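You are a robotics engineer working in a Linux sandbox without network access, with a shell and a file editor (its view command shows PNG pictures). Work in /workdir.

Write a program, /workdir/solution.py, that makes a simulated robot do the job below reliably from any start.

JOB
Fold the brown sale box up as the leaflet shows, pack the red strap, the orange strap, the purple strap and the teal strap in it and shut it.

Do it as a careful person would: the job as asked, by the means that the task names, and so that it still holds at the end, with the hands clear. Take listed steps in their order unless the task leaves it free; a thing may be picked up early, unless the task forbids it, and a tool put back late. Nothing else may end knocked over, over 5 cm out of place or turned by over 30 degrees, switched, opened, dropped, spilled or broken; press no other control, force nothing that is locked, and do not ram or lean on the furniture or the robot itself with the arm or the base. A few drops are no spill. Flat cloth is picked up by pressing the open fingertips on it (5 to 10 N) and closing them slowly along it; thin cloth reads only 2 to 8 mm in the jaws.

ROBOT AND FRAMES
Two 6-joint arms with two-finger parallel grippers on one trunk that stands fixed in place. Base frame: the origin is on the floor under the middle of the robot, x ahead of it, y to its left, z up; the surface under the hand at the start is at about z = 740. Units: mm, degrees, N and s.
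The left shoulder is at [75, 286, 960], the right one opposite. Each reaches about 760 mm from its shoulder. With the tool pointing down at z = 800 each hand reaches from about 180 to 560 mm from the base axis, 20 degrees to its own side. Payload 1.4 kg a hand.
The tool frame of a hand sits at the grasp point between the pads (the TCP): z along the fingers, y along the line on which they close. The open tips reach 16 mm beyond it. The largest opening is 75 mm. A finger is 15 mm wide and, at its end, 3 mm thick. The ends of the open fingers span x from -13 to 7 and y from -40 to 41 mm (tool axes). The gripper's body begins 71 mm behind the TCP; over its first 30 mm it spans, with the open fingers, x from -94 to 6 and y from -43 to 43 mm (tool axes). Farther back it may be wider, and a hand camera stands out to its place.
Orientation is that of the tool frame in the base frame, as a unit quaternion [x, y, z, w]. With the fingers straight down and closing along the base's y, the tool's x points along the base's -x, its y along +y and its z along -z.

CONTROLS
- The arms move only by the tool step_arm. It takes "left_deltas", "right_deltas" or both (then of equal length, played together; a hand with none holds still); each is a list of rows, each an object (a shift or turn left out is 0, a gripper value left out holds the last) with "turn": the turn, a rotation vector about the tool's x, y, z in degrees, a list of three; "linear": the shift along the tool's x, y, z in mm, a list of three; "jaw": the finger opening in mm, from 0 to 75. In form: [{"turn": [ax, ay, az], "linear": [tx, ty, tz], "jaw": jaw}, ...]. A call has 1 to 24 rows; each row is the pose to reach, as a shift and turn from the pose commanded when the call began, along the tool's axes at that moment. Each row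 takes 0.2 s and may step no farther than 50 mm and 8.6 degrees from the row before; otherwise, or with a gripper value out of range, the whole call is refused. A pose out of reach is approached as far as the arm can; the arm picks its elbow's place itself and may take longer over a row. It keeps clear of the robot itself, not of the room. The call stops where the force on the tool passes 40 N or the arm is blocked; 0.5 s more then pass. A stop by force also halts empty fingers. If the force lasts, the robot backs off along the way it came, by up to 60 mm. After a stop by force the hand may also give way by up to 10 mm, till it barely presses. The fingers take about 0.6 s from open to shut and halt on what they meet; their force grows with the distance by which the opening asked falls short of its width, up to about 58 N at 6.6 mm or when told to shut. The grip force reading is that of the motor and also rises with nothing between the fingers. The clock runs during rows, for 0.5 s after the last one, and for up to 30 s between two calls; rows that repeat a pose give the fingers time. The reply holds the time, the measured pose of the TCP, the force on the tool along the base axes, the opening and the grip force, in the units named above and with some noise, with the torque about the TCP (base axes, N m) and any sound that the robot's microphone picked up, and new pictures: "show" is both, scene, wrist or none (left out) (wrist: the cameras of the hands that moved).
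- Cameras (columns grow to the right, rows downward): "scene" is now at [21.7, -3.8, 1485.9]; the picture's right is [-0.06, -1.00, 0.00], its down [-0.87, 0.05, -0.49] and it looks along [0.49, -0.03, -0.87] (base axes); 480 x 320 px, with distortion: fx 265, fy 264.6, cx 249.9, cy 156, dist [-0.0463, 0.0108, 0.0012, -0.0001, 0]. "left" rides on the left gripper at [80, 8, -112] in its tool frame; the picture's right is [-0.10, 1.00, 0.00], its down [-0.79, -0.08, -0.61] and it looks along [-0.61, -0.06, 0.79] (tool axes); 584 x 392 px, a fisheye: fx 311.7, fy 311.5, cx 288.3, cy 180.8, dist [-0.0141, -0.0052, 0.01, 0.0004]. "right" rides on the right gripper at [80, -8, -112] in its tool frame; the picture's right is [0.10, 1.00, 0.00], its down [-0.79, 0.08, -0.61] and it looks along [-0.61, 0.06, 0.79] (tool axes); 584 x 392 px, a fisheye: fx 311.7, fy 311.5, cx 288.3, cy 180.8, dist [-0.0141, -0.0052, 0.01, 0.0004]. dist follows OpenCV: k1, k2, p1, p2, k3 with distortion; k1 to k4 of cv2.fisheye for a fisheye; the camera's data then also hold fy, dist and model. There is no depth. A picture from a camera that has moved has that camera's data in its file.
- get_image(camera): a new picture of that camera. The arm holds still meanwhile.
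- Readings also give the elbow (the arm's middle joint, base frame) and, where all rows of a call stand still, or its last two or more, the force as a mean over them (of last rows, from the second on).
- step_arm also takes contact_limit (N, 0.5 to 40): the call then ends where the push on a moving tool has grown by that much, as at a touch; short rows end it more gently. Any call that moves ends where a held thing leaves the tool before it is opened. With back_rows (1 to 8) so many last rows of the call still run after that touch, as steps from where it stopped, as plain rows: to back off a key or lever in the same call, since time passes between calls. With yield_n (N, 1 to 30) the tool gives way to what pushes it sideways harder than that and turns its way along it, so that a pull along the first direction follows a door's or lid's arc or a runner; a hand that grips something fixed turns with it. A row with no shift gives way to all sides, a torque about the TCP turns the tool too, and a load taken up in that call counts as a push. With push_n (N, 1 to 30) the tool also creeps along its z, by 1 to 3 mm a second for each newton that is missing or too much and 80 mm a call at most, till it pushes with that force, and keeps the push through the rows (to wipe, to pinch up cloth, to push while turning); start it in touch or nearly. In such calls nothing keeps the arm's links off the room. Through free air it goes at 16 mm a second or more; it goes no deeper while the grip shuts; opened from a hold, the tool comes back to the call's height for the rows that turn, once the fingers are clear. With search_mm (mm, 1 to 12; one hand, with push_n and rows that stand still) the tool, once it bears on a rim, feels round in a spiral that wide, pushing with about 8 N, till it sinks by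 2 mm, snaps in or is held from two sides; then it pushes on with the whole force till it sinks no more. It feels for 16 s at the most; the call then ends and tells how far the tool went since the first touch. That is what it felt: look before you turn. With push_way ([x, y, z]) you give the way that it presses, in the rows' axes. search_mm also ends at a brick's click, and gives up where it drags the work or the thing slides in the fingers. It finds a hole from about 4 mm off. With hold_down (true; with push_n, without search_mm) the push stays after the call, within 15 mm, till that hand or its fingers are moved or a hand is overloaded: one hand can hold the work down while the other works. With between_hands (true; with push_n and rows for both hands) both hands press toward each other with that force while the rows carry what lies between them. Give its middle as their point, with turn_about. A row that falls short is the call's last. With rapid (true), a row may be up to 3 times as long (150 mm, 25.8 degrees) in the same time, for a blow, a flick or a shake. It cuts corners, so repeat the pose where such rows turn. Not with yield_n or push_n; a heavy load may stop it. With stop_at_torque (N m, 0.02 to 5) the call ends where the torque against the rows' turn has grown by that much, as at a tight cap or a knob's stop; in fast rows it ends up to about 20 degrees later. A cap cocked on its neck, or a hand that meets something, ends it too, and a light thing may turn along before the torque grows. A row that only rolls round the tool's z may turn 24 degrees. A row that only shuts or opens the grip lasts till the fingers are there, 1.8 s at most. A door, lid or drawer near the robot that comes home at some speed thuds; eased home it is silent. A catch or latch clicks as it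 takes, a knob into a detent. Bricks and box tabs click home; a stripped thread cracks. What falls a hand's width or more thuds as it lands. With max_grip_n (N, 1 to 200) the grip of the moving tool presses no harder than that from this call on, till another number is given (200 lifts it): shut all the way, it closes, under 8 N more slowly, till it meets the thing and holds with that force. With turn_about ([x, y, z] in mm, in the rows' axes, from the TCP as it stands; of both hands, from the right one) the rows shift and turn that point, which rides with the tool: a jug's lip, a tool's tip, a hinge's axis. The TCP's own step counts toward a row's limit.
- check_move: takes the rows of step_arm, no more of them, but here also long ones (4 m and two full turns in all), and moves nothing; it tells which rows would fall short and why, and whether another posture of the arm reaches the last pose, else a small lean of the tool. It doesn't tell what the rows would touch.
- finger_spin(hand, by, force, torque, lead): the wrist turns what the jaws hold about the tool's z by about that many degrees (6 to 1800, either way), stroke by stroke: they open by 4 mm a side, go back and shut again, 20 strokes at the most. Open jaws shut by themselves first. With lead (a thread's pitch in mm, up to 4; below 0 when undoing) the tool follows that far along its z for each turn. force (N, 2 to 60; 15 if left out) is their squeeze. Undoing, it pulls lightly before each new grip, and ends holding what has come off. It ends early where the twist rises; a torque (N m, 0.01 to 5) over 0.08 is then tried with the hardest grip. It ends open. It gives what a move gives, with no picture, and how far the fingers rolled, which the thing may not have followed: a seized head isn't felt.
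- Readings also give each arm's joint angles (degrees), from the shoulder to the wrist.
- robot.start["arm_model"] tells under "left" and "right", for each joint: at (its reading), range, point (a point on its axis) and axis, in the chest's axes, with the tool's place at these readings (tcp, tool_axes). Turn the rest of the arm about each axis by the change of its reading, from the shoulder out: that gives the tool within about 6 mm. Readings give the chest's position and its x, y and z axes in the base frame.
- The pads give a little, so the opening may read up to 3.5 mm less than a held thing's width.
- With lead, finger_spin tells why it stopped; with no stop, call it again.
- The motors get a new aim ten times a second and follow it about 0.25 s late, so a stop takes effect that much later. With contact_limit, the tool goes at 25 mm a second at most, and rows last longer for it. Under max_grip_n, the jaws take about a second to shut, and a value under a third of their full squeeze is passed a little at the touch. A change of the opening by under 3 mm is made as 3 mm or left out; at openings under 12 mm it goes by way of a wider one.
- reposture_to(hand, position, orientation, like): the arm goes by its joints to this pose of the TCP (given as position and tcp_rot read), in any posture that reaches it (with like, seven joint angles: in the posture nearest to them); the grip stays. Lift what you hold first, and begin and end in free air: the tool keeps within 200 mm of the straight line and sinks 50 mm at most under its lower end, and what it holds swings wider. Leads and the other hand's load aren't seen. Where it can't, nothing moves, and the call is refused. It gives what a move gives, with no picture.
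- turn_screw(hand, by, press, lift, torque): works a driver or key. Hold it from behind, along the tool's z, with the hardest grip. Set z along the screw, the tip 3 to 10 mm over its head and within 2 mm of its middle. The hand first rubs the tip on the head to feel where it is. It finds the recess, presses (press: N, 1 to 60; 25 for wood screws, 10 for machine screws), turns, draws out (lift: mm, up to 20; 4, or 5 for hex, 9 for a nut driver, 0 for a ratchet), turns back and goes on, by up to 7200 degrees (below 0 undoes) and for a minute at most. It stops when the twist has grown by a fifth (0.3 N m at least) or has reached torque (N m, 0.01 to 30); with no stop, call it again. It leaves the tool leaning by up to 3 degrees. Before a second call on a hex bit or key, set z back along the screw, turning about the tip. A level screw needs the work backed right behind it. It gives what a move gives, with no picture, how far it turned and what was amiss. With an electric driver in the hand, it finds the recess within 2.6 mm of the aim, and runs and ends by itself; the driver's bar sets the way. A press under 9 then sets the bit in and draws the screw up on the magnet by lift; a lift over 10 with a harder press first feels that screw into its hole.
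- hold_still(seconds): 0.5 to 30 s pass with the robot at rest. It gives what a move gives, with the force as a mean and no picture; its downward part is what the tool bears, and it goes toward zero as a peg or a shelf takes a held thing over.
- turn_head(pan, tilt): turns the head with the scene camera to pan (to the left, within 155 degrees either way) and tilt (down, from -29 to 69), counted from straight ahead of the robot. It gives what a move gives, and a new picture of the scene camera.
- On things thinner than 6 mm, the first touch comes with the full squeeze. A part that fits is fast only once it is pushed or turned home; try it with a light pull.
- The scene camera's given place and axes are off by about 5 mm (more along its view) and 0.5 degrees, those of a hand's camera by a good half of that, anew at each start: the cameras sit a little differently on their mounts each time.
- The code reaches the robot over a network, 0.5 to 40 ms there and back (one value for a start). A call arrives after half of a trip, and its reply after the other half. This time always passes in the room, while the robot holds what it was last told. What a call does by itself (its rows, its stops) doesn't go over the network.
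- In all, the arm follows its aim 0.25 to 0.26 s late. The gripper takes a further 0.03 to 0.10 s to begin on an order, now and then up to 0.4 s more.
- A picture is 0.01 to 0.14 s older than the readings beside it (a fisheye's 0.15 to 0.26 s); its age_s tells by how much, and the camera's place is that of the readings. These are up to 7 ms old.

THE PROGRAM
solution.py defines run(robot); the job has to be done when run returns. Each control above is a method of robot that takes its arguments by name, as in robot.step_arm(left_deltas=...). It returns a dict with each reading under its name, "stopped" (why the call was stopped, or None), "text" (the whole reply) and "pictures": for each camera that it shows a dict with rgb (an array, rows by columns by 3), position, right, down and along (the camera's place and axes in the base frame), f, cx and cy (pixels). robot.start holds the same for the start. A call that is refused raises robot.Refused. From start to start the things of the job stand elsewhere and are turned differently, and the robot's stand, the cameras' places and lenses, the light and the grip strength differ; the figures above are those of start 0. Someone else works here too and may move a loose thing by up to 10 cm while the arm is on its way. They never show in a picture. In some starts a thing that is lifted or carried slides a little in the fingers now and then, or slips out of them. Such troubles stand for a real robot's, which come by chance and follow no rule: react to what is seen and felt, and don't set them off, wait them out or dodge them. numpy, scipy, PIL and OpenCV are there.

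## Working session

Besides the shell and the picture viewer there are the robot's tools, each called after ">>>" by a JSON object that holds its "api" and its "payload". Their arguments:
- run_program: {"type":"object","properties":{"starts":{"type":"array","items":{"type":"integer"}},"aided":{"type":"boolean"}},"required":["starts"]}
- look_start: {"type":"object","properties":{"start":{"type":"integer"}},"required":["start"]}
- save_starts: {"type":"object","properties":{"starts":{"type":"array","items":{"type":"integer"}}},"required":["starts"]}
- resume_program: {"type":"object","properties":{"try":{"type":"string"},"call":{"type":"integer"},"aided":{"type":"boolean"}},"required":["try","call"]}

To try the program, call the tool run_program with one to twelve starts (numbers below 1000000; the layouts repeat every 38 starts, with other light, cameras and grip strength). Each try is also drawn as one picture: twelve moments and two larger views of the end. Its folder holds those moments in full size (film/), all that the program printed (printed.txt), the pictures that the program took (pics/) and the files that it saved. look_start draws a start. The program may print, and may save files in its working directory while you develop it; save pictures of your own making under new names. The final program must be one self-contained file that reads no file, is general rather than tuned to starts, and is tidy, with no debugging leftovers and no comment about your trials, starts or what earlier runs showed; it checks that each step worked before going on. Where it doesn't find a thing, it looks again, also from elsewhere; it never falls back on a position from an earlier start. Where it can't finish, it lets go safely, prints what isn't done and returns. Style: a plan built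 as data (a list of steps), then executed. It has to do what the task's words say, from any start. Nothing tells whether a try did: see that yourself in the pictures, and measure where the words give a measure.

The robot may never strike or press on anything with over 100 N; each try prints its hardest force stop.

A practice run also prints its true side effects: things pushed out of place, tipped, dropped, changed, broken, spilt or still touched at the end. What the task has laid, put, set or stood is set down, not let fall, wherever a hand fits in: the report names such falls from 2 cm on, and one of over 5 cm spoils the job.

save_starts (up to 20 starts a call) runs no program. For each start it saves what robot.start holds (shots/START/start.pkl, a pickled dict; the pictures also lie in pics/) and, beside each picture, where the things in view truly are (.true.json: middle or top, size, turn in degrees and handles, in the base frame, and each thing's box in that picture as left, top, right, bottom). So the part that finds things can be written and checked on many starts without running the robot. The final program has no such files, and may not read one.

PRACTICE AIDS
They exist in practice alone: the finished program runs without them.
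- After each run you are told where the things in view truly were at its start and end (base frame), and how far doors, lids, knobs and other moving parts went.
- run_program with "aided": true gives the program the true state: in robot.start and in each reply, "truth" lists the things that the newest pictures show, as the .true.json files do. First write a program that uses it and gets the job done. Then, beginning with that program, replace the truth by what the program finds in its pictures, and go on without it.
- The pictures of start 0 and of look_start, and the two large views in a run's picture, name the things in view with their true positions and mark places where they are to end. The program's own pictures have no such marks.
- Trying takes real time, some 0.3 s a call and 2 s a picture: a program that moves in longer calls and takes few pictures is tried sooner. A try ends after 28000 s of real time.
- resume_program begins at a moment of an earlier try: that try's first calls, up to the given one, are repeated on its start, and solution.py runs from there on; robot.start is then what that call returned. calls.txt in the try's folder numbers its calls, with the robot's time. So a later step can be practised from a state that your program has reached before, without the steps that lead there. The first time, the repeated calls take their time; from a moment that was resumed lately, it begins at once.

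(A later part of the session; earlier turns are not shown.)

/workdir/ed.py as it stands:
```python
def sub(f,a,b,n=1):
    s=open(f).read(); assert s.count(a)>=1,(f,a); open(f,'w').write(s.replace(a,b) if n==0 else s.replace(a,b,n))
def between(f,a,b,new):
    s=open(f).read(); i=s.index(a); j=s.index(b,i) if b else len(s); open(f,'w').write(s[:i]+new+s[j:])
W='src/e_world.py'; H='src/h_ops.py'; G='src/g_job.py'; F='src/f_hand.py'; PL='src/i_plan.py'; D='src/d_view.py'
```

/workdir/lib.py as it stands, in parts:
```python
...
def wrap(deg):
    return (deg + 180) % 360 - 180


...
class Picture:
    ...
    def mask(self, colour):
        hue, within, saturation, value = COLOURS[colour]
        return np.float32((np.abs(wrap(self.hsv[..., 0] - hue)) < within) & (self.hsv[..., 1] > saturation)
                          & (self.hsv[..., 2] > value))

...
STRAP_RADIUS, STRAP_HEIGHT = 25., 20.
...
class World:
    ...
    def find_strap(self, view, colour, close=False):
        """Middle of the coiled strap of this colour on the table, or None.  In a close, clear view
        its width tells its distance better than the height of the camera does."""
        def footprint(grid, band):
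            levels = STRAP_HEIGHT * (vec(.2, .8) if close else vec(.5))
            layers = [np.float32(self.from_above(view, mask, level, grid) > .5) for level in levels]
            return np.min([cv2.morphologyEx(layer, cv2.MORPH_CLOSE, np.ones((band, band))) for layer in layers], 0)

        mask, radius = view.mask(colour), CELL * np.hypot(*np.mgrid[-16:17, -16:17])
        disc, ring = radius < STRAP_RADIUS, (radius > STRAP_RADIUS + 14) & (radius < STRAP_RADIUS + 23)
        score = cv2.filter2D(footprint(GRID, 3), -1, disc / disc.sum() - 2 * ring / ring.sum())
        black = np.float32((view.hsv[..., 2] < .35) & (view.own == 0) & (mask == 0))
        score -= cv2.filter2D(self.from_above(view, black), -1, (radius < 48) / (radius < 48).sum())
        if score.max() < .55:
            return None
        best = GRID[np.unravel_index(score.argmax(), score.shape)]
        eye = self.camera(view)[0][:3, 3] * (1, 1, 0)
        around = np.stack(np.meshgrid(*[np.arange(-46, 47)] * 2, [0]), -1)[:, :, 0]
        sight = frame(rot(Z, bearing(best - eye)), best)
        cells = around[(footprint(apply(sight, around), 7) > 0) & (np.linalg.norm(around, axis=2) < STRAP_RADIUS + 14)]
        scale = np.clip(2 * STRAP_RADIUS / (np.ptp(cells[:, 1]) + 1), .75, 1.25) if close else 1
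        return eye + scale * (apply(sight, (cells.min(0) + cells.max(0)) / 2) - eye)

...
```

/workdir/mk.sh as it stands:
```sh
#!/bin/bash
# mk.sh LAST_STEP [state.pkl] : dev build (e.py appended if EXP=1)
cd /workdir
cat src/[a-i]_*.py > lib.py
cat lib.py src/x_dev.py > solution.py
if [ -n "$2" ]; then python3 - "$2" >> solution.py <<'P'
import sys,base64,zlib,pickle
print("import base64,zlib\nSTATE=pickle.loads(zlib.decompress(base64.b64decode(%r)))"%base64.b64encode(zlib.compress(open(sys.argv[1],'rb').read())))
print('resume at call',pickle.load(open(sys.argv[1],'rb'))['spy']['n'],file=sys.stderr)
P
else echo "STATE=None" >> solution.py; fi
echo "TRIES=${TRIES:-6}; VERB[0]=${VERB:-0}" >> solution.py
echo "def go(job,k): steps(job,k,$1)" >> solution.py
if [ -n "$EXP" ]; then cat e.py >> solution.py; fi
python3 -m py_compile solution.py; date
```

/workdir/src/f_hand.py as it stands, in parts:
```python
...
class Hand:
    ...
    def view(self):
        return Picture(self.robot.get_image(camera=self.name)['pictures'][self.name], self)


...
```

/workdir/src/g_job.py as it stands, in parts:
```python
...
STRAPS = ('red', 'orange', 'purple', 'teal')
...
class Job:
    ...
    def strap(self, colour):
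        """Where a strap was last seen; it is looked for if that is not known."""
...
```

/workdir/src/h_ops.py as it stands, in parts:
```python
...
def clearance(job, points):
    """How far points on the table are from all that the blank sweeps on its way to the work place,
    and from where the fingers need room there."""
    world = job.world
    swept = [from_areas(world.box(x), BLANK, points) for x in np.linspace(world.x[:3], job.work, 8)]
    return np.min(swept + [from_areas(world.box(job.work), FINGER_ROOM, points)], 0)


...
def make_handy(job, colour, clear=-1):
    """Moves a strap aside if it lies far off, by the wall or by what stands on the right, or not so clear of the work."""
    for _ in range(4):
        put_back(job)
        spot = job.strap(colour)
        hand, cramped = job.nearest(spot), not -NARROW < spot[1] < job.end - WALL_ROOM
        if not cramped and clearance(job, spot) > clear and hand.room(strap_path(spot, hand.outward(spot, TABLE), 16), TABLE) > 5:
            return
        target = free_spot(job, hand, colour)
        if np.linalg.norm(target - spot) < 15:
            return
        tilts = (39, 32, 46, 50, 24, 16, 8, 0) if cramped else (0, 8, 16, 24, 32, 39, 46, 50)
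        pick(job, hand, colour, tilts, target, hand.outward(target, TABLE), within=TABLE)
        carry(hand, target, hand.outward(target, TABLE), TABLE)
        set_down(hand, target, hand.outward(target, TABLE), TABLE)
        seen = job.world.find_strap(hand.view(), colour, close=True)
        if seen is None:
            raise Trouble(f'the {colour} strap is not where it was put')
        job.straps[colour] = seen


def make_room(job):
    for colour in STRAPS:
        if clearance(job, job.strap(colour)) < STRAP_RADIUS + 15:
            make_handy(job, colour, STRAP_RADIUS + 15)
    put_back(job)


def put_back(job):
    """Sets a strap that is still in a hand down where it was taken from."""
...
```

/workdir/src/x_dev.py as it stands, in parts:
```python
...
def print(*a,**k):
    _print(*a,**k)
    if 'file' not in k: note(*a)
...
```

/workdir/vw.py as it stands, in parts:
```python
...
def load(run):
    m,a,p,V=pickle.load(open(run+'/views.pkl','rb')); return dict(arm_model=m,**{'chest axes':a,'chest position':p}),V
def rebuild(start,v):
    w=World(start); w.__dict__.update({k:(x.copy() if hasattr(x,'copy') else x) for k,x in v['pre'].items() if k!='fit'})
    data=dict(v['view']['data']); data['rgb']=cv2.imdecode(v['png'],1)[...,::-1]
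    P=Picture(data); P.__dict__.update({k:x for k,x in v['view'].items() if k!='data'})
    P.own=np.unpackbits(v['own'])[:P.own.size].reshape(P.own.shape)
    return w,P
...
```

```bash
cd /workdir && python3 - <<'E'
from ed import *
sub(H,"""    for colour in STRAPS:
        if clearance(job, job.strap(colour)) < STRAP_RADIUS + 15:
            make_handy(job, colour, STRAP_RADIUS + 15)
    put_back(job)
""","""    put_back(job)
    for colour in STRAPS:
        if clearance(job, job.strap(colour)) < STRAP_RADIUS + 15:
            make_handy(job, colour, STRAP_RADIUS + 15)
""")
E
python3 - <<'E'
from vw import *
start,V=load('runs/117_start20')
w,P=rebuild(start,V[59]); w.x=V[59]['x']
m=P.mask('orange')
im=np.uint8(P.rgb[...,::-1]).copy()
h=P.hsv
out=np.hstack([im,np.uint8(np.dstack([m*255]*3)),np.uint8(np.dstack([(np.abs(wrap(h[...,0]-21))<7.5)*255,(h[...,1]>.5)*255,(h[...,2]>.35)*255]))])
cv2.imwrite('v/o.png',out)
print(w.find_strap(P,'orange'))
E
python3 dry.py
```

```text
None
116_start24 431 -90 1 0 3:-2r come_down | 5:2l travel | 16:2l travel | 21:2l travel
116_start24 431 -80 -1 0 3:-7l come_down | 8:2l travel | 12:2l travel | 13:2l travel
116_start24 386 -135 1 0 5:2l travel | 16:-0l raise_back | 21:2l travel
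116_start24 386 -80 -1 0 3:2l travel | 8:2l travel | 12:2l travel | 13:2l travel
116_start17 431 -90 1 0 3:-1r come_down
116_start17 431 -80 -1 0 3:-5l come_down
116_start17 386 -135 1 0 
116_start17 386 -80 -1 0 
```

View /workdir/v/o.png

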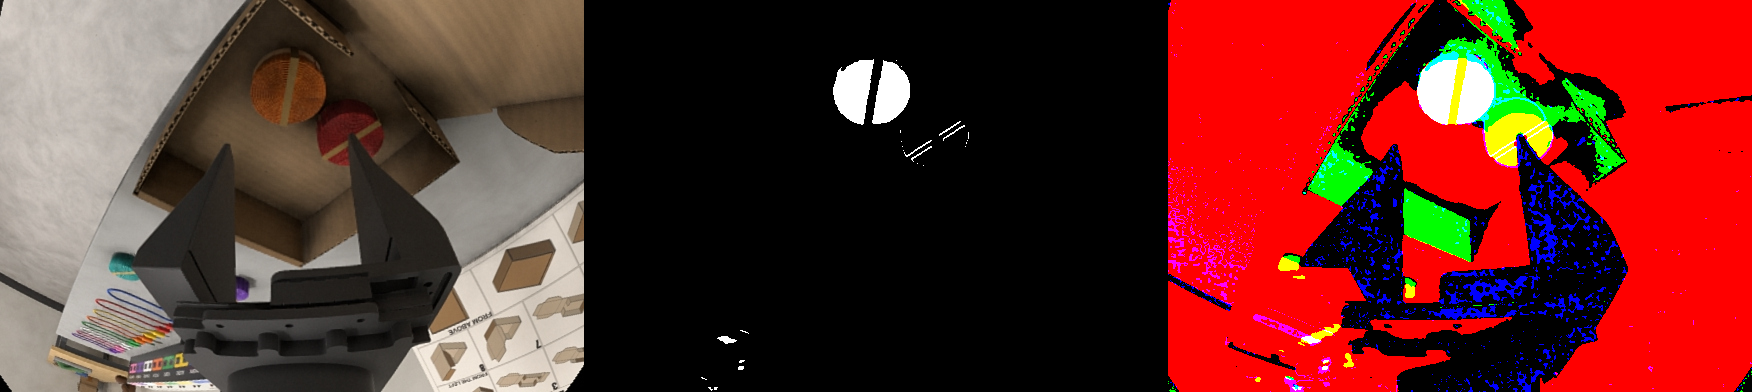

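```bash
cd /workdir && python3 - <<'E'
from ed import *
sub(W,"black = np.float32((view.hsv[..., 2] < .35) & (view.own == 0) & (mask == 0))","black = np.float32((view.hsv[..., 1:] < .35).all(2) & (view.own == 0))")
E
ls *.py; ls shots | wc -l; grep -l find_strap *.py
```

```text
cam.py
cut.py
dbg.py
dry.py
e.py
e1.py
ed.py
ev.py
ex.py
fr.py
geo.py
kin.py
lay.py
lib.py
lib0.py
lib1.py
lib_old.py
mont.py
off.py
ov.py
reach.py
rect.py
show.py
solution.py
st.py
stiff.py
t1.py
t10.py
t11.py
t12.py
t13.py
t14.py
t15.py
t16.py
t17.py
t2.py
t3.py
t4.py
t5.py
t6.py
t7.py
t8.py
t9.py
tk.py
vw.py
38
lib.py
lib_old.py
solution.py
t10.py
t5.py
```

```bash
cd /workdir && cat t10.py; ls shots/3 shots/3/pics
```

```text
from vw import *
import lib_old
from lay import things
import glob,json
np.set_printoptions(precision=0,suppress=True,linewidth=200)
n=0
for s in range(38):
    st=pickle.load(open(f'shots/{s}/start.pkl','rb'))
    w=World(st); wo=lib_old.World(st); T=things(s)
    for cam in ('scene','left','right'):
      v=Picture(st['pictures'][cam])
      for c in STRAPS:
        p=w.find_strap(v,c); q=wo.find_strap(v,c); t=T[c+' strap']['centre']; n+=p is not None
        f=lambda p:None if p is None else p[:2]-t[:2]
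        if (p is None)!=(q is None) or p is not None and (np.abs(p-q).max()>4 or np.abs(f(p)).max()>40): print(s,cam,c,'new',f(p),'old',f(q))
print(n)
shots/3:
pics
start.pkl

shots/3/pics:
000_left.json
000_left.png
000_left.true.json
000_right.json
000_right.png
000_right.true.json
000_scene.json
000_scene.png
000_scene.true.json
```

```bash
cd /workdir && cat src_bak13/[a-i]_*.py > lib_old.py && python3 t10.py && python3 - <<'E'
from vw import *
start,V=load('runs/117_start20')
w,P=rebuild(start,V[59]); w.x=V[59]['x']
print(w.find_strap(P,'orange'),w.find_strap(P,'red'))
E
./mk.sh 21
```

```text
0 left purple new [  6. -52.] old [  6. -52.]
0 left teal new [  6. -42.] old [  6. -42.]
1 left teal new [-19.  43.] old [-19.  43.]
3 left purple new [ 32. -75.] old [ 32. -75.]
7 left teal new [-16.  53.] old [-16.  53.]
9 left orange new [46. 26.] old [46. 26.]
9 left purple new [-26.  54.] old [-26.  54.]
9 left teal new [-46.  37.] old [-46.  37.]
10 right orange new [51. 62.] old [51. 62.]
12 right red new [ 11. -43.] old [ 11. -43.]
12 right teal new [ 17. -44.] old [ 17. -44.]
13 left teal new [ 15. -43.] old [ 15. -43.]
13 right red new [-36. -48.] old [-36. -48.]
14 right red new [49. 39.] old [49. 39.]
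14 right orange new [40. 49.] old [40. 49.]
15 right red new [62. 74.] old [62. 74.]
15 right orange new [46. 84.] old [46. 84.]
18 left teal new [ 57. -44.] old [ 57. -44.]
18 right orange new [41. 47.] old [41. 47.]
19 left purple new [ 29. -48.] old [ 29. -48.]
19 left teal new [ 35. -55.] old [ 35. -55.]
19 right red new [25. 45.] old [25. 45.]
21 left purple new [-48.  15.] old [-48.  15.]
21 left teal new [-40.  24.] old [-40.  24.]
22 left purple new [-79.  49.] old [-79.  49.]
22 left teal new [-51.  39.] old [-51.  39.]
24 left purple new [-30.  59.] old [-30.  59.]
24 left teal new [-64. 108.] old [-64. 108.]
24 right red new [73. 81.] old [73. 81.]
31 left purple new [ 34. -56.] old [ 34. -56.]
33 left purple new [-53.  15.] old [-53.  15.]
33 left teal new [-63.   4.] old [-63.   4.]
34 left teal new [ 27. -55.] old [ 27. -55.]
35 left teal new [  19. -112.] old [  19. -112.]
36 left purple new [-42.  30.] old [-42.  30.]
36 left teal new [-49.  29.] old [-49.  29.]
321
[359.05044297 -63.07077989   0.        ] [418.70312865 -57.67500562   0.        ]
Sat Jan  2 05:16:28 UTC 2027
```

>>> {"api": "run_program", "payload": {"starts": [24,35,12,10,1,3], "aided": true}}

```text
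start 24: the program ran to its end; ended at 857 s after 435 calls; force stops 1, the hardest at 40 N; side effects: sale box on the floor; picture: runs/118_start24/film.png
truly, at the start (base frame, mm): brown sale box middle [487.0, 45.0, 741.0], turned -11.0 degrees; red strap middle [723.0, 442.0, 750.0], turned -10.0 degrees; brown sale box inside top [487.0, 47.0, 743.0], turned -11.0 degrees; orange strap middle [560.0, 458.0, 750.0], turned 11.0 degrees; purple strap middle [464.0, -203.0, 750.0], turned 115.0 degrees; teal strap middle [616.0, -372.0, 750.0], turned 121.0 degrees; brown sale box left back ear middle [403.0, 173.0, 741.0], turned to 0.0 degrees (shut 90.0, open 0.0); brown sale box left side middle [382.0, 65.0, 741.0], turned to 0.0 degrees (shut 90.0, open 0.0); brown sale box left lid wing middle [433.0, 280.0, 741.0], turned to 0.0 degrees (shut 90.0, open 0.0); brown sale box back wall middle [507.0, 155.0, 741.0], turned to -0.0 degrees (shut 90.0, open 0.0); brown sale box left front ear middle [362.0, -46.0, 741.0], turned to -0.0 degrees (shut 90.0, open 0.0); brown sale box lid middle [527.0, 259.0, 741.0], turned to 0.0 degrees (shut 90.0, open 0.0); brown sale box inner wall middle [456.0, -119.0, 741.0], turned to 0.0 degrees (shut 90.0, open 0.0); brown sale box wall top middle [461.0, -92.0, 741.0], turned to -0.0 degrees (shut 90.0, open 0.0); brown sale box front wall middle [466.0, -64.0, 741.0], turned to -0.0 degrees (shut 90.0, open 0.0); brown sale box right back ear middle [611.0, 135.0, 741.0], turned to 0.0 degrees (shut 90.0, open 0.0)
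truly, at the end (base frame, mm): brown sale box middle [427.0, 237.0, 2.0], turned -109.0 degrees; red strap middle [723.0, 442.0, 750.0], turned -10.0 degrees; brown sale box inside top [429.0, 237.0, 3.0], turned -109.0 degrees; orange strap middle [560.0, 458.0, 750.0], turned 11.0 degrees; purple strap middle [537.0, -310.0, 750.0], turned 100.0 degrees; teal strap middle [616.0, -372.0, 750.0], turned 121.0 degrees; blue cable middle [469.0, -555.0, 743.0]
truly, parts that move: brown sale box left back ear turns from 90 (shut) to 0 (open) degrees: 0 at the start, -29.7 to 172 on the way, 93.2 at the end; brown sale box left side turns from 90 (shut) to 0 (open) degrees: 0 at the start, 0 to 149.6 on the way, 88.8 at the end; brown sale box left lid wing turns from 90 (shut) to 0 (open) degrees: 0 at the start, 0 to 0 on the way, 0 at the end; brown sale box back wall turns from 90 (shut) to 0 (open) degrees: -0 at the start, -0.4 to 0.2 on the way, -0 at the end; brown sale box left front ear turns from 90 (shut) to 0 (open) degrees: -0 at the start, -29.5 to 166 on the way, 89.6 at the end; brown sale box lid turns from 90 (shut) to 0 (open) degrees: 0 at the start, 0 to 0.3 on the way, 0 at the end; brown sale box inner wall turns from 90 (shut) to 0 (open) degrees: 0 at the start, 0 to 105.9 on the way, 97.8 at the end; brown sale box wall top turns from 90 (shut) to 0 (open) degrees: -0 at the start, -0 to 96.9 on the way, 81.3 at the end
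Trouble in "fold the far side up": stopped in row 11 (left hand): the force on the tool passed its limit at 40 N (the readings are from after the stop); the commanded pose is now the measured one
Trouble in "crease the near wing": the fingertip does not bear on the card
Trouble in "crease the near wing": the left hand does not reach that far
Trouble in "crease the near wing": the left hand does not reach that far
Trouble in "crease the near wing": the left hand does not reach that far
Trouble in "crease the near wing": the left hand does not reach that far
Trouble in "crease the near wing": the left hand does not reach that far
FAILED 15 crease the near wing

start 35: the program ran to its end; ended at 1049 s after 514 calls; force stops 0; side effects: none; picture: runs/118_start35/film.png
truly, at the start (base frame, mm): brown sale box middle [359.0, -207.0, 741.0], turned -24.0 degrees; red strap middle [407.0, 330.0, 750.0], turned -36.0 degrees; brown sale box inside top [359.0, -205.0, 743.0], turned -24.0 degrees; orange strap middle [370.0, 227.0, 750.0], turned 174.0 degrees; purple strap middle [328.0, -476.0, 750.0], turned 69.0 degrees; teal strap middle [503.0, -508.0, 750.0], turned -18.0 degrees; brown sale box left lid wing middle [361.0, 34.0, 741.0], turned to 0.0 degrees (shut 90.0, open 0.0); brown sale box left back ear middle [307.0, -62.0, 741.0], turned to 0.0 degrees (shut 90.0, open 0.0); brown sale box front wall middle [313.0, -308.0, 741.0], turned to -0.0 degrees (shut 90.0, open 0.0); brown sale box lid middle [447.0, -8.0, 741.0], turned to 0.0 degrees (shut 90.0, open 0.0); brown sale box wall top middle [302.0, -334.0, 741.0], turned to -0.0 degrees (shut 90.0, open 0.0); brown sale box left front ear middle [216.0, -266.0, 741.0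], turned to -0.0 degrees (shut 90.0, open 0.0); brown sale box back wall middle [404.0, -105.0, 741.0], turned to -0.0 degrees (shut 90.0, open 0.0); brown sale box inner wall middle [291.0, -359.0, 741.0], turned to 0.0 degrees (shut 90.0, open 0.0); brown sale box left side middle [262.0, -163.0, 741.0], turned to 0.0 degrees (shut 90.0, open 0.0); brown sale box lid flap middle [489.0, 84.0, 741.0], turned to 0.0 degrees (shut 90.0, open 0.0)
truly, at the end (base frame, mm): brown sale box middle [399.0, -125.0, 741.0], turned 0.0 degrees; red strap middle [428.0, -96.0, 753.0], turned -86.0 degrees; brown sale box inside top [399.0, -123.0, 743.0], turned 0.0 degrees; orange strap middle [367.0, -95.0, 753.0], turned 145.0 degrees; purple strap middle [426.0, -154.0, 753.0], turned 147.0 degrees; brown sale box left front ear middle [346.0, -208.0, 766.0], turned to 89.6 degrees (shut 90.0, open 0.0); brown sale box wall top middle [399.0, -208.0, 790.0], turned to 92.1 degrees (shut 90.0, open 0.0); brown sale box front wall middle [399.0, -212.0, 766.0], turned to 89.4 degrees (shut 90.0, open 0.0); brown sale box inner wall middle [399.0, -205.0, 766.0], turned to 87.1 degrees (shut 90.0, open 0.0); brown sale box left side middle [318.0, -124.0, 766.0], turned to 89.6 degrees (shut 90.0, open 0.0); brown sale box left lid wing middle [322.0, -122.0, 768.0], turned to 87.8 degrees (shut 90.0, open 0.0); brown sale box lid middle [399.0, -120.0, 787.0], turned to 91.9 degrees (shut 90.0, open 0.0); brown sale box left back ear middle [346.0, -43.0, 766.0], turned to 93.7 degrees (shut 90.0, open 0.0); brown sale box right lid wing middle [474.0, -123.0, 768.0], turned to 97.2 degrees (shut 90.0, open 0.0); brown sale box right side middle [481.0, -126.0, 766.0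], turned to 89.6 degrees (shut 90.0, open 0.0); blue cable middle [319.0, -655.0, 743.0]
truly, parts that move: brown sale box left lid wing turns from 90 (shut) to 0 (open) degrees: 0 at the start, 0 to 99.7 on the way, 87.8 at the end; brown sale box left back ear turns from 90 (shut) to 0 (open) degrees: 0 at the start, -33.3 to 172 on the way, 93.7 at the end; brown sale box front wall turns from 90 (shut) to 0 (open) degrees: -0 at the start, -0.2 to 90.7 on the way, 89.4 at the end; brown sale box lid turns from 90 (shut) to 0 (open) degrees: 0 at the start, -1.4 to 91.9 on the way, 91.9 at the end; brown sale box wall top turns from 90 (shut) to 0 (open) degrees: -0 at the start, -0 to 97.3 on the way, 92.1 at the end; brown sale box left front ear turns from 90 (shut) to 0 (open) degrees: -0 at the start, -33 to 163 on the way, 89.6 at the end; brown sale box back wall turns from 90 (shut) to 0 (open) degrees: -0 at the start, -0.1 to 38.5 on the way, 38.5 at the end; brown sale box inner wall turns from 90 (shut) to 0 (open) degrees: 0 at the start, 0 to 109.7 on the way, 87.1 at the end
Trouble in "pack the orange strap": left hand out of reach, approached as far as the arm can: row 16 (row 16: joint 4 at its end (1 is at the shoulder); short by 10.0 mm and 1.0 degrees)
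Trouble in "pack the purple strap": right hand out of reach, approached as far as the arm can: row 4 (row 4: the arm would meet the robot's body; short by 3.0 mm and 0.0 degrees)

start 12: the program ran to its end; ended at 1199 s after 567 calls; force stops 0; side effects: sale box lid is still touched; picture: runs/118_start12/film.png
truly, at the start (base frame, mm): brown sale box middle [493.0, -55.0, 741.0], turned 12.0 degrees; red strap middle [664.0, 323.0, 750.0], turned 43.0 degrees; brown sale box inside top [492.0, -53.0, 743.0], turned 12.0 degrees; orange strap middle [637.0, 197.0, 750.0], turned -127.0 degrees; purple strap middle [483.0, -421.0, 750.0], turned 162.0 degrees; teal strap middle [598.0, -467.0, 750.0], turned 54.0 degrees; brown sale box left lid wing middle [355.0, 142.0, 741.0], turned to 0.0 degrees (shut 90.0, open 0.0); brown sale box left back ear middle [367.0, 33.0, 741.0], turned to 0.0 degrees (shut 90.0, open 0.0); brown sale box left front ear middle [411.0, -186.0, 741.0], turned to -0.0 degrees (shut 90.0, open 0.0); brown sale box lid middle [449.0, 158.0, 741.0], turned to 0.0 degrees (shut 90.0, open 0.0); brown sale box back wall middle [470.0, 54.0, 741.0], turned to -0.0 degrees (shut 90.0, open 0.0); brown sale box left side middle [389.0, -76.0, 741.0], turned to 0.0 degrees (shut 90.0, open 0.0); brown sale box lid flap middle [429.0, 258.0, 741.0], turned to 0.0 degrees (shut 90.0, open 0.0); brown sale box front wall middle [515.0, -164.0, 741.0], turned to -0.0 degrees (shut 90.0, open 0.0); brown sale box wall top middle [520.0, -191.0, 741.0], turned to -0.0 degrees (shut 90.0, open 0.0); brown sale box inner wall middle [526.0, -218.0, 741.0], turned to 0.0 degrees (shut 90.0, open 0.0)
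truly, at the end (base frame, mm): brown sale box middle [407.0, -128.0, 742.0], turned -5.0 degrees; red strap middle [664.0, 323.0, 750.0], turned 43.0 degrees; brown sale box inside top [407.0, -127.0, 743.0], turned -5.0 degrees; orange strap middle [637.0, 197.0, 750.0], turned -127.0 degrees; purple strap middle [535.0, -365.0, 750.0], turned 170.0 degrees; brown sale box back wall middle [416.0, -17.0, 741.0], turned to -0.0 degrees (shut 90.0, open 0.0); brown sale box lid middle [425.0, 88.0, 741.0], turned to 0.0 degrees (shut 90.0, open 0.0); brown sale box right back ear middle [505.0, -26.0, 765.0], turned to -0.1 degrees (shut 90.0, open 0.0); brown sale box left back ear middle [310.0, -9.0, 741.0], turned to -0.0 degrees (shut 90.0, open 0.0); brown sale box left lid wing middle [330.0, 99.0, 742.0], turned to 0.2 degrees (shut 90.0, open 0.0); brown sale box right lid wing middle [521.0, 83.0, 742.0], turned to 0.2 degrees (shut 90.0, open 0.0); brown sale box lid flap middle [433.0, 189.0, 742.0], turned to 0.1 degrees (shut 90.0, open 0.0); brown sale box right side middle [496.0, -136.0, 765.0], turned to 71.0 degrees (shut 90.0, open 0.0); brown sale box left side middle [301.0, -119.0, 741.0], turned to -0.0 degrees (shut 90.0, open 0.0); brown sale box right front ear middle [486.0, -248.0, 765.0], turned to -0.2 degrees (shut 90.0, open 0.0); brown sale box front wall middle [397.0, -239.0, 742.0], turned to 0.2 degrees (shut 90.0, open 0.0)
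truly, parts that move: brown sale box left lid wing turns from 90 (shut) to 0 (open) degrees: 0 at the start, 0 to 0.2 on the way, 0.2 at the end; brown sale box left back ear turns from 90 (shut) to 0 (open) degrees: 0 at the start, 0 to 0 on the way, -0 at the end; brown sale box left front ear turns from 90 (shut) to 0 (open) degrees: -0 at the start, -0.1 to -0 on the way, -0.1 at the end; brown sale box lid turns from 90 (shut) to 0 (open) degrees: 0 at the start, 0 to 1.2 on the way, 0 at the end; brown sale box back wall turns from 90 (shut) to 0 (open) degrees: -0 at the start, -0.9 to -0 on the way, -0 at the end; brown sale box left side turns from 90 (shut) to 0 (open) degrees: 0 at the start, 0 to 0 on the way, -0 at the end; brown sale box lid flap turns from 90 (shut) to 0 (open) degrees: 0 at the start, 0 to 0.1 on the way, 0.1 at the end; brown sale box front wall turns from 90 (shut) to 0 (open) degrees: -0 at the start, -0 to 0.7 on the way, 0.2 at the end
Trouble in "fold the far side up": the side+ panel does not stay up
Trouble in "fold the far side up": the side+ panel does not stay up
Trouble in "fold the far side up": the side+ panel does not stay up
Trouble in "fold the far side up": the side+ panel does not stay up
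Trouble in "fold the far side up": the side+ panel does not stay up
Trouble in "fold the far side up": the side+ panel does not stay up
FAILED 3 fold the far side up

start 10: the program ran to its end; ended at 996 s after 478 calls; force stops 0; side effects: none; picture: runs/118_start10/film.png
truly, at the start (base frame, mm): brown sale box middle [486.0, -52.0, 741.0], turned -178.0 degrees; red strap middle [370.0, 278.0, 750.0], turned -118.0 degrees; brown sale box inside top [486.0, -54.0, 743.0], turned -178.0 degrees; orange strap middle [595.0, 251.0, 750.0], turned 139.0 degrees; purple strap middle [395.0, -474.0, 750.0], turned 54.0 degrees; teal strap middle [559.0, -474.0, 750.0], turned -100.0 degrees; brown sale box right lid wing middle [396.0, -275.0, 741.0], turned to 0.0 degrees (shut 90.0, open 0.0); brown sale box right back ear middle [383.0, -165.0, 741.0], turned to 0.0 degrees (shut 90.0, open 0.0); brown sale box right front ear middle [377.0, 58.0, 741.0], turned to -0.0 degrees (shut 90.0, open 0.0); brown sale box right side middle [380.0, -55.0, 741.0], turned to 0.0 degrees (shut 90.0, open 0.0); brown sale box lid middle [492.0, -269.0, 741.0], turned to 0.0 degrees (shut 90.0, open 0.0); brown sale box back wall middle [489.0, -163.0, 741.0], turned to -0.0 degrees (shut 90.0, open 0.0); brown sale box front wall middle [483.0, 59.0, 741.0], turned to -0.0 degrees (shut 90.0, open 0.0); brown sale box wall top middle [482.0, 87.0, 741.0], turned to -0.0 degrees (shut 90.0, open 0.0); brown sale box lid flap middle [495.0, -370.0, 741.0], turned to 0.0 degrees (shut 90.0, open 0.0); brown sale box inner wall middle [481.0, 115.0, 741.0], turned to 0.0 degrees (shut 90.0, open 0.0)
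truly, at the end (base frame, mm): brown sale box middle [383.0, 44.0, 742.0], turned 174.0 degrees; red strap middle [504.0, 279.0, 750.0], turned -117.0 degrees; brown sale box inside top [383.0, 42.0, 743.0], turned 174.0 degrees; orange strap middle [595.0, 251.0, 750.0], turned 139.0 degrees; teal strap middle [559.0, -474.0, 750.0], turned -100.0 degrees; brown sale box right lid wing middle [265.0, -166.0, 742.0], turned to 0.1 degrees (shut 90.0, open 0.0); brown sale box lid flap middle [353.0, -251.0, 761.0], turned to 96.3 degrees (shut 90.0, open 0.0); brown sale box lid middle [361.0, -172.0, 741.0], turned to 0.0 degrees (shut 90.0, open 0.0); brown sale box right back ear middle [321.0, -32.0, 766.0], turned to 93.4 degrees (shut 90.0, open 0.0); brown sale box back wall middle [372.0, -67.0, 742.0], turned to -0.0 degrees (shut 90.0, open 0.0); brown sale box left lid wing middle [436.0, -183.0, 760.0], turned to 96.2 degrees (shut 90.0, open 0.0); brown sale box right side middle [302.0, 52.0, 766.0], turned to 89.2 degrees (shut 90.0, open 0.0); brown sale box left back ear middle [429.0, -45.0, 766.0], turned to 87.8 degrees (shut 90.0, open 0.0); brown sale box left side middle [465.0, 36.0, 766.0], turned to 89.2 degrees (shut 90.0, open 0.0); brown sale box right front ear middle [340.0, 132.0, 766.0], turned to 89.6 degrees (shut 90.0, open 0.0); brown sale box wall top middle [392.0, 127.0, 791.0], turned to 89.5 degrees (shut 90.0, open 0.0)
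truly, parts that move: brown sale box right lid wing turns from 90 (shut) to 0 (open) degrees: 0 at the start, 0 to 0.1 on the way, 0.1 at the end; brown sale box right back ear turns from 90 (shut) to 0 (open) degrees: 0 at the start, -32.4 to 172 on the way, 93.4 at the end; brown sale box right front ear turns from 90 (shut) to 0 (open) degrees: -0 at the start, -32 to 170.7 on the way, 89.6 at the end; brown sale box right side turns from 90 (shut) to 0 (open) degrees: 0 at the start, 0 to 150.4 on the way, 89.2 at the end; brown sale box lid turns from 90 (shut) to 0 (open) degrees: 0 at the start, 0 to 0.1 on the way, 0 at the end; brown sale box back wall turns from 90 (shut) to 0 (open) degrees: -0 at the start, -0.2 to -0 on the way, -0 at the end; brown sale box front wall turns from 90 (shut) to 0 (open) degrees: -0 at the start, -0.1 to 90.8 on the way, 89.4 at the end; brown sale box wall top turns from 90 (shut) to 0 (open) degrees: -0 at the start, -0 to 97 on the way, 89.5 at the end
Trouble in "crease the far wing": the wing+ panel does not stay up
Trouble in "crease the near wing": right hand out of reach, approached as far as the arm can: row 13 (row 13: the arm would meet the robot's body; short by 3.0 mm and 0.0 degrees)
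Trouble in "crease the near wing": right hand out of reach, approached as far as the arm can: row 13 (row 13: the arm would meet the robot's body; short by 15.0 mm and 4.0 degrees)
Trouble in "crease the near wing": right hand out of reach, approached as far as the arm can: row 13 (row 13: the arm would meet the robot's body; short by 13.0 mm and 3.0 degrees)
Trouble in "crease the near wing": right hand out of reach, approached as far as the arm can: row 13 (row 13: the arm would meet the robot's body; short by 14.0 mm and 4.0 degrees)
Trouble in "crease the near wing": right hand out of reach, approached as far as the arm can: row 13 (row 13: the arm would meet the robot's body; short by 13.0 mm and 3.0 degrees)
Trouble in "crease the near wing": right hand out of reach, approached as far as the arm can: row 13 (row 13: the arm would meet the robot's body; short by 14.0 mm and 4.0 degrees)
FAILED 15 crease the near wing

start 1: the program ran to its end; ended at 1112 s after 547 calls; force stops 1, the hardest at 40 N; side effects: none; picture: runs/118_start1/film.png
truly, at the start (base frame, mm): brown sale box middle [390.0, -96.0, 741.0], turned 1.0 degrees; red strap middle [642.0, 340.0, 750.0], turned 92.0 degrees; brown sale box inside top [390.0, -94.0, 743.0], turned 1.0 degrees; orange strap middle [520.0, 357.0, 750.0], turned -107.0 degrees; purple strap middle [430.0, -369.0, 750.0], turned 40.0 degrees; teal strap middle [517.0, -411.0, 750.0], turned 61.0 degrees; brown sale box left lid wing middle [289.0, 122.0, 741.0], turned to 0.0 degrees (shut 90.0, open 0.0); brown sale box lid middle [385.0, 121.0, 741.0], turned to 0.0 degrees (shut 90.0, open 0.0); brown sale box left back ear middle [282.0, 12.0, 741.0], turned to 0.0 degrees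 (shut 90.0, open 0.0); brown sale box back wall middle [387.0, 15.0, 741.0], turned to -0.0 degrees (shut 90.0, open 0.0); brown sale box left front ear middle [287.0, -211.0, 741.0], turned to -0.0 degrees (shut 90.0, open 0.0); brown sale box front wall middle [393.0, -207.0, 741.0], turned to -0.0 degrees (shut 90.0, open 0.0); brown sale box wall top middle [394.0, -235.0, 741.0], turned to -0.0 degrees (shut 90.0, open 0.0); brown sale box inner wall middle [395.0, -263.0, 741.0], turned to 0.0 degrees (shut 90.0, open 0.0); brown sale box lid flap middle [382.0, 222.0, 741.0], turned to 0.0 degrees (shut 90.0, open 0.0); brown sale box left side middle [284.0, -99.0, 741.0], turned to -0.0 degrees (shut 90.0, open 0.0)
truly, at the end (base frame, mm): brown sale box middle [393.0, -115.0, 741.0], turned 3.0 degrees; red strap middle [418.0, -79.0, 753.0], turned 39.0 degrees; brown sale box inside top [393.0, -113.0, 743.0], turned 3.0 degrees; orange strap middle [359.0, -84.0, 753.0], turned -161.0 degrees; purple strap middle [422.0, -147.0, 753.0], turned 100.0 degrees; brown sale box left front ear middle [345.0, -201.0, 766.0], turned to 89.6 degrees (shut 90.0, open 0.0); brown sale box wall top middle [397.0, -198.0, 790.0], turned to 91.5 degrees (shut 90.0, open 0.0); brown sale box front wall middle [397.0, -202.0, 766.0], turned to 89.4 degrees (shut 90.0, open 0.0); brown sale box inner wall middle [397.0, -195.0, 766.0], turned to 87.7 degrees (shut 90.0, open 0.0); brown sale box left side middle [312.0, -119.0, 766.0], turned to 89.7 degrees (shut 90.0, open 0.0); brown sale box left lid wing middle [315.0, -117.0, 768.0], turned to 87.8 degrees (shut 90.0, open 0.0); brown sale box lid middle [393.0, -110.0, 787.0], turned to 91.9 degrees (shut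 90.0, open 0.0); brown sale box left back ear middle [335.0, -37.0, 766.0], turned to 95.4 degrees (shut 90.0, open 0.0); brown sale box right lid wing middle [468.0, -109.0, 768.0], turned to 97.4 degrees (shut 90.0, open 0.0); brown sale box right side middle [475.0, -111.0, 766.0], turned to 89.4 degrees (shut 90.0, open 0.0); brown sale box back wall middle [389.0, -29.0, 766.0], turned to 90.5 degrees (shut 90.0, open 0.0)
truly, parts that move: brown sale box left lid wing turns from 90 (shut) to 0 (open) degrees: 0 at the start, 0 to 105.9 on the way, 87.8 at the end; brown sale box lid turns from 90 (shut) to 0 (open) degrees: 0 at the start, -4.5 to 91.9 on the way, 91.9 at the end; brown sale box left back ear turns from 90 (shut) to 0 (open) degrees: 0 at the start, -34.5 to 168.5 on the way, 95.4 at the end; brown sale box back wall turns from 90 (shut) to 0 (open) degrees: -0 at the start, -0.1 to 90.5 on the way, 90.5 at the end; brown sale box left front ear turns from 90 (shut) to 0 (open) degrees: -0 at the start, -34.2 to 166.8 on the way, 89.6 at the end; brown sale box front wall turns from 90 (shut) to 0 (open) degrees: -0 at the start, -0.1 to 90.9 on the way, 89.4 at the end; brown sale box wall top turns from 90 (shut) to 0 (open) degrees: -0 at the start, -0 to 97.2 on the way, 91.5 at the end; brown sale box inner wall turns from 90 (shut) to 0 (open) degrees: 0 at the start, 0 to 105.7 on the way, 87.7 at the end
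Trouble in "fold the near side up": stopped in row 4 (right hand): the force on the tool passed its limit at 40 N (the readings are from after the stop); the commanded pose is now the measured one
Trouble in "crease the far wing": left hand out of reach, approached as far as the arm can: row 11 (row 11: the arm can't take that pose from this posture; short by 5.0 mm and 1.0 degrees)

start 3: the program ran to its end; ended at 1375 s after 709 calls; force stops 0; side effects: none; picture: runs/118_start3/film.png
truly, at the start (base frame, mm): brown sale box middle [320.0, -61.0, 741.0], turned 20.0 degrees; red strap middle [523.0, 338.0, 750.0], turned 161.0 degrees; brown sale box inside top [320.0, -59.0, 743.0], turned 20.0 degrees; orange strap middle [388.0, 264.0, 750.0], turned 174.0 degrees; purple strap middle [371.0, -340.0, 750.0], turned 49.0 degrees; teal strap middle [455.0, -472.0, 750.0], turned -26.0 degrees; brown sale box back wall middle [281.0, 44.0, 741.0], turned to -0.0 degrees (shut 90.0, open 0.0); brown sale box left front ear middle [260.0, -203.0, 741.0], turned to -0.0 degrees (shut 90.0, open 0.0); brown sale box lid middle [244.0, 143.0, 741.0], turned to -0.0 degrees (shut 90.0, open 0.0); brown sale box front wall middle [359.0, -165.0, 741.0], turned to -0.0 degrees (shut 90.0, open 0.0); brown sale box wall top middle [369.0, -191.0, 741.0], turned to -0.0 degrees (shut 90.0, open 0.0); brown sale box right back ear middle [381.0, 80.0, 741.0], turned to 0.0 degrees (shut 90.0, open 0.0); brown sale box left side middle [221.0, -98.0, 741.0], turned to 0.0 degrees (shut 90.0, open 0.0); brown sale box right lid wing middle [333.0, 180.0, 741.0], turned to 0.0 degrees (shut 90.0, open 0.0); brown sale box left back ear middle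 [182.0, 6.0, 741.0], turned to 0.0 degrees (shut 90.0, open 0.0); brown sale box inner wall middle [379.0, -217.0, 741.0], turned to -0.0 degrees (shut 90.0, open 0.0)
truly, at the end (base frame, mm): brown sale box middle [410.0, -86.0, 741.0], turned -4.0 degrees; red strap middle [443.0, -58.0, 753.0], turned 107.0 degrees; brown sale box inside top [410.0, -85.0, 743.0], turned -4.0 degrees; orange strap middle [380.0, -55.0, 753.0], turned 133.0 degrees; purple strap middle [435.0, -115.0, 753.0], turned 102.0 degrees; teal strap middle [377.0, -114.0, 753.0], turned 41.0 degrees; brown sale box wall top middle [404.0, -170.0, 790.0], turned to 91.2 degrees (shut 90.0, open 0.0); brown sale box front wall middle [404.0, -173.0, 766.0], turned to 89.4 degrees (shut 90.0, open 0.0); brown sale box inner wall middle [405.0, -166.0, 766.0], turned to 88.0 degrees (shut 90.0, open 0.0); brown sale box lid flap middle [405.0, -162.0, 764.0], turned to 89.3 degrees (shut 90.0, open 0.0); brown sale box left side middle [328.0, -81.0, 766.0], turned to 89.5 degrees (shut 90.0, open 0.0); brown sale box left lid wing middle [332.0, -79.0, 768.0], turned to 87.8 degrees (shut 90.0, open 0.0); brown sale box lid middle [410.0, -82.0, 787.0], turned to 91.8 degrees (shut 90.0, open 0.0); blue cable middle [319.0, -605.0, 743.0]; blue plug middle [414.0, -582.0, 747.0], turned -90.0 degrees; brown sale box right side middle [491.0, -92.0, 766.0], turned to 89.5 degrees (shut 90.0, open 0.0)
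truly, parts that move: brown sale box back wall turns from 90 (shut) to 0 (open) degrees: -0 at the start, -0.2 to 90.6 on the way, 90.5 at the end; brown sale box left front ear turns from 90 (shut) to 0 (open) degrees: -0 at the start, -32.7 to 172 on the way, 89.6 at the end; brown sale box lid turns from 90 (shut) to 0 (open) degrees: -0 at the start, -0.6 to 91.8 on the way, 91.8 at the end; brown sale box front wall turns from 90 (shut) to 0 (open) degrees: -0 at the start, -0.1 to 90.6 on the way, 89.4 at the end; brown sale box wall top turns from 90 (shut) to 0 (open) degrees: -0 at the start, -0 to 97.4 on the way, 91.2 at the end; brown sale box right back ear turns from 90 (shut) to 0 (open) degrees: 0 at the start, -32.8 to 172 on the way, 91.9 at the end; brown sale box left side turns from 90 (shut) to 0 (open) degrees: 0 at the start, 0 to 150.5 on the way, 89.5 at the end; brown sale box right lid wing turns from 90 (shut) to 0 (open) degrees: 0 at the start, 0 to 172 on the way, 95.9 at the end
Trouble in "slide the blank within reach": left hand out of reach, approached as far as the arm can: row 5 (row 5: the arm would meet the robot's body; short by 4.0 mm and 0.0 degrees)
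Trouble in "slide the blank within reach": left hand out of reach, approached as far as the arm can: row 5 (row 5: the arm would meet the robot's body; short by 3.0 mm and 0.0 degrees)
Trouble in "slide the blank within reach": left hand out of reach, approached as far as the arm can: row 5 (row 5: the arm would meet the robot's body; short by 4.0 mm and 0.0 degrees)
Trouble in "slide the blank within reach": left hand out of reach, approached as far as the arm can: row 5 (row 5: the arm would meet the robot's body; short by 4.0 mm and 0.0 degrees)
Trouble in "slide the blank within reach": left hand out of reach, approached as far as the arm can: row 5 (row 5: the arm would meet the robot's body; short by 4.0 mm and 0.0 degrees)
Trouble in "crease the far wing": the box has slid away
Trouble in "crease the far wing": the box has slid away
Trouble in "crease the far wing": the box has slid away
Trouble in "crease the near wing": left hand out of reach, approached as far as the arm can: row 7 (row 7: the arm would meet the robot's body; short by 22.0 mm and 0.0 degrees)
```

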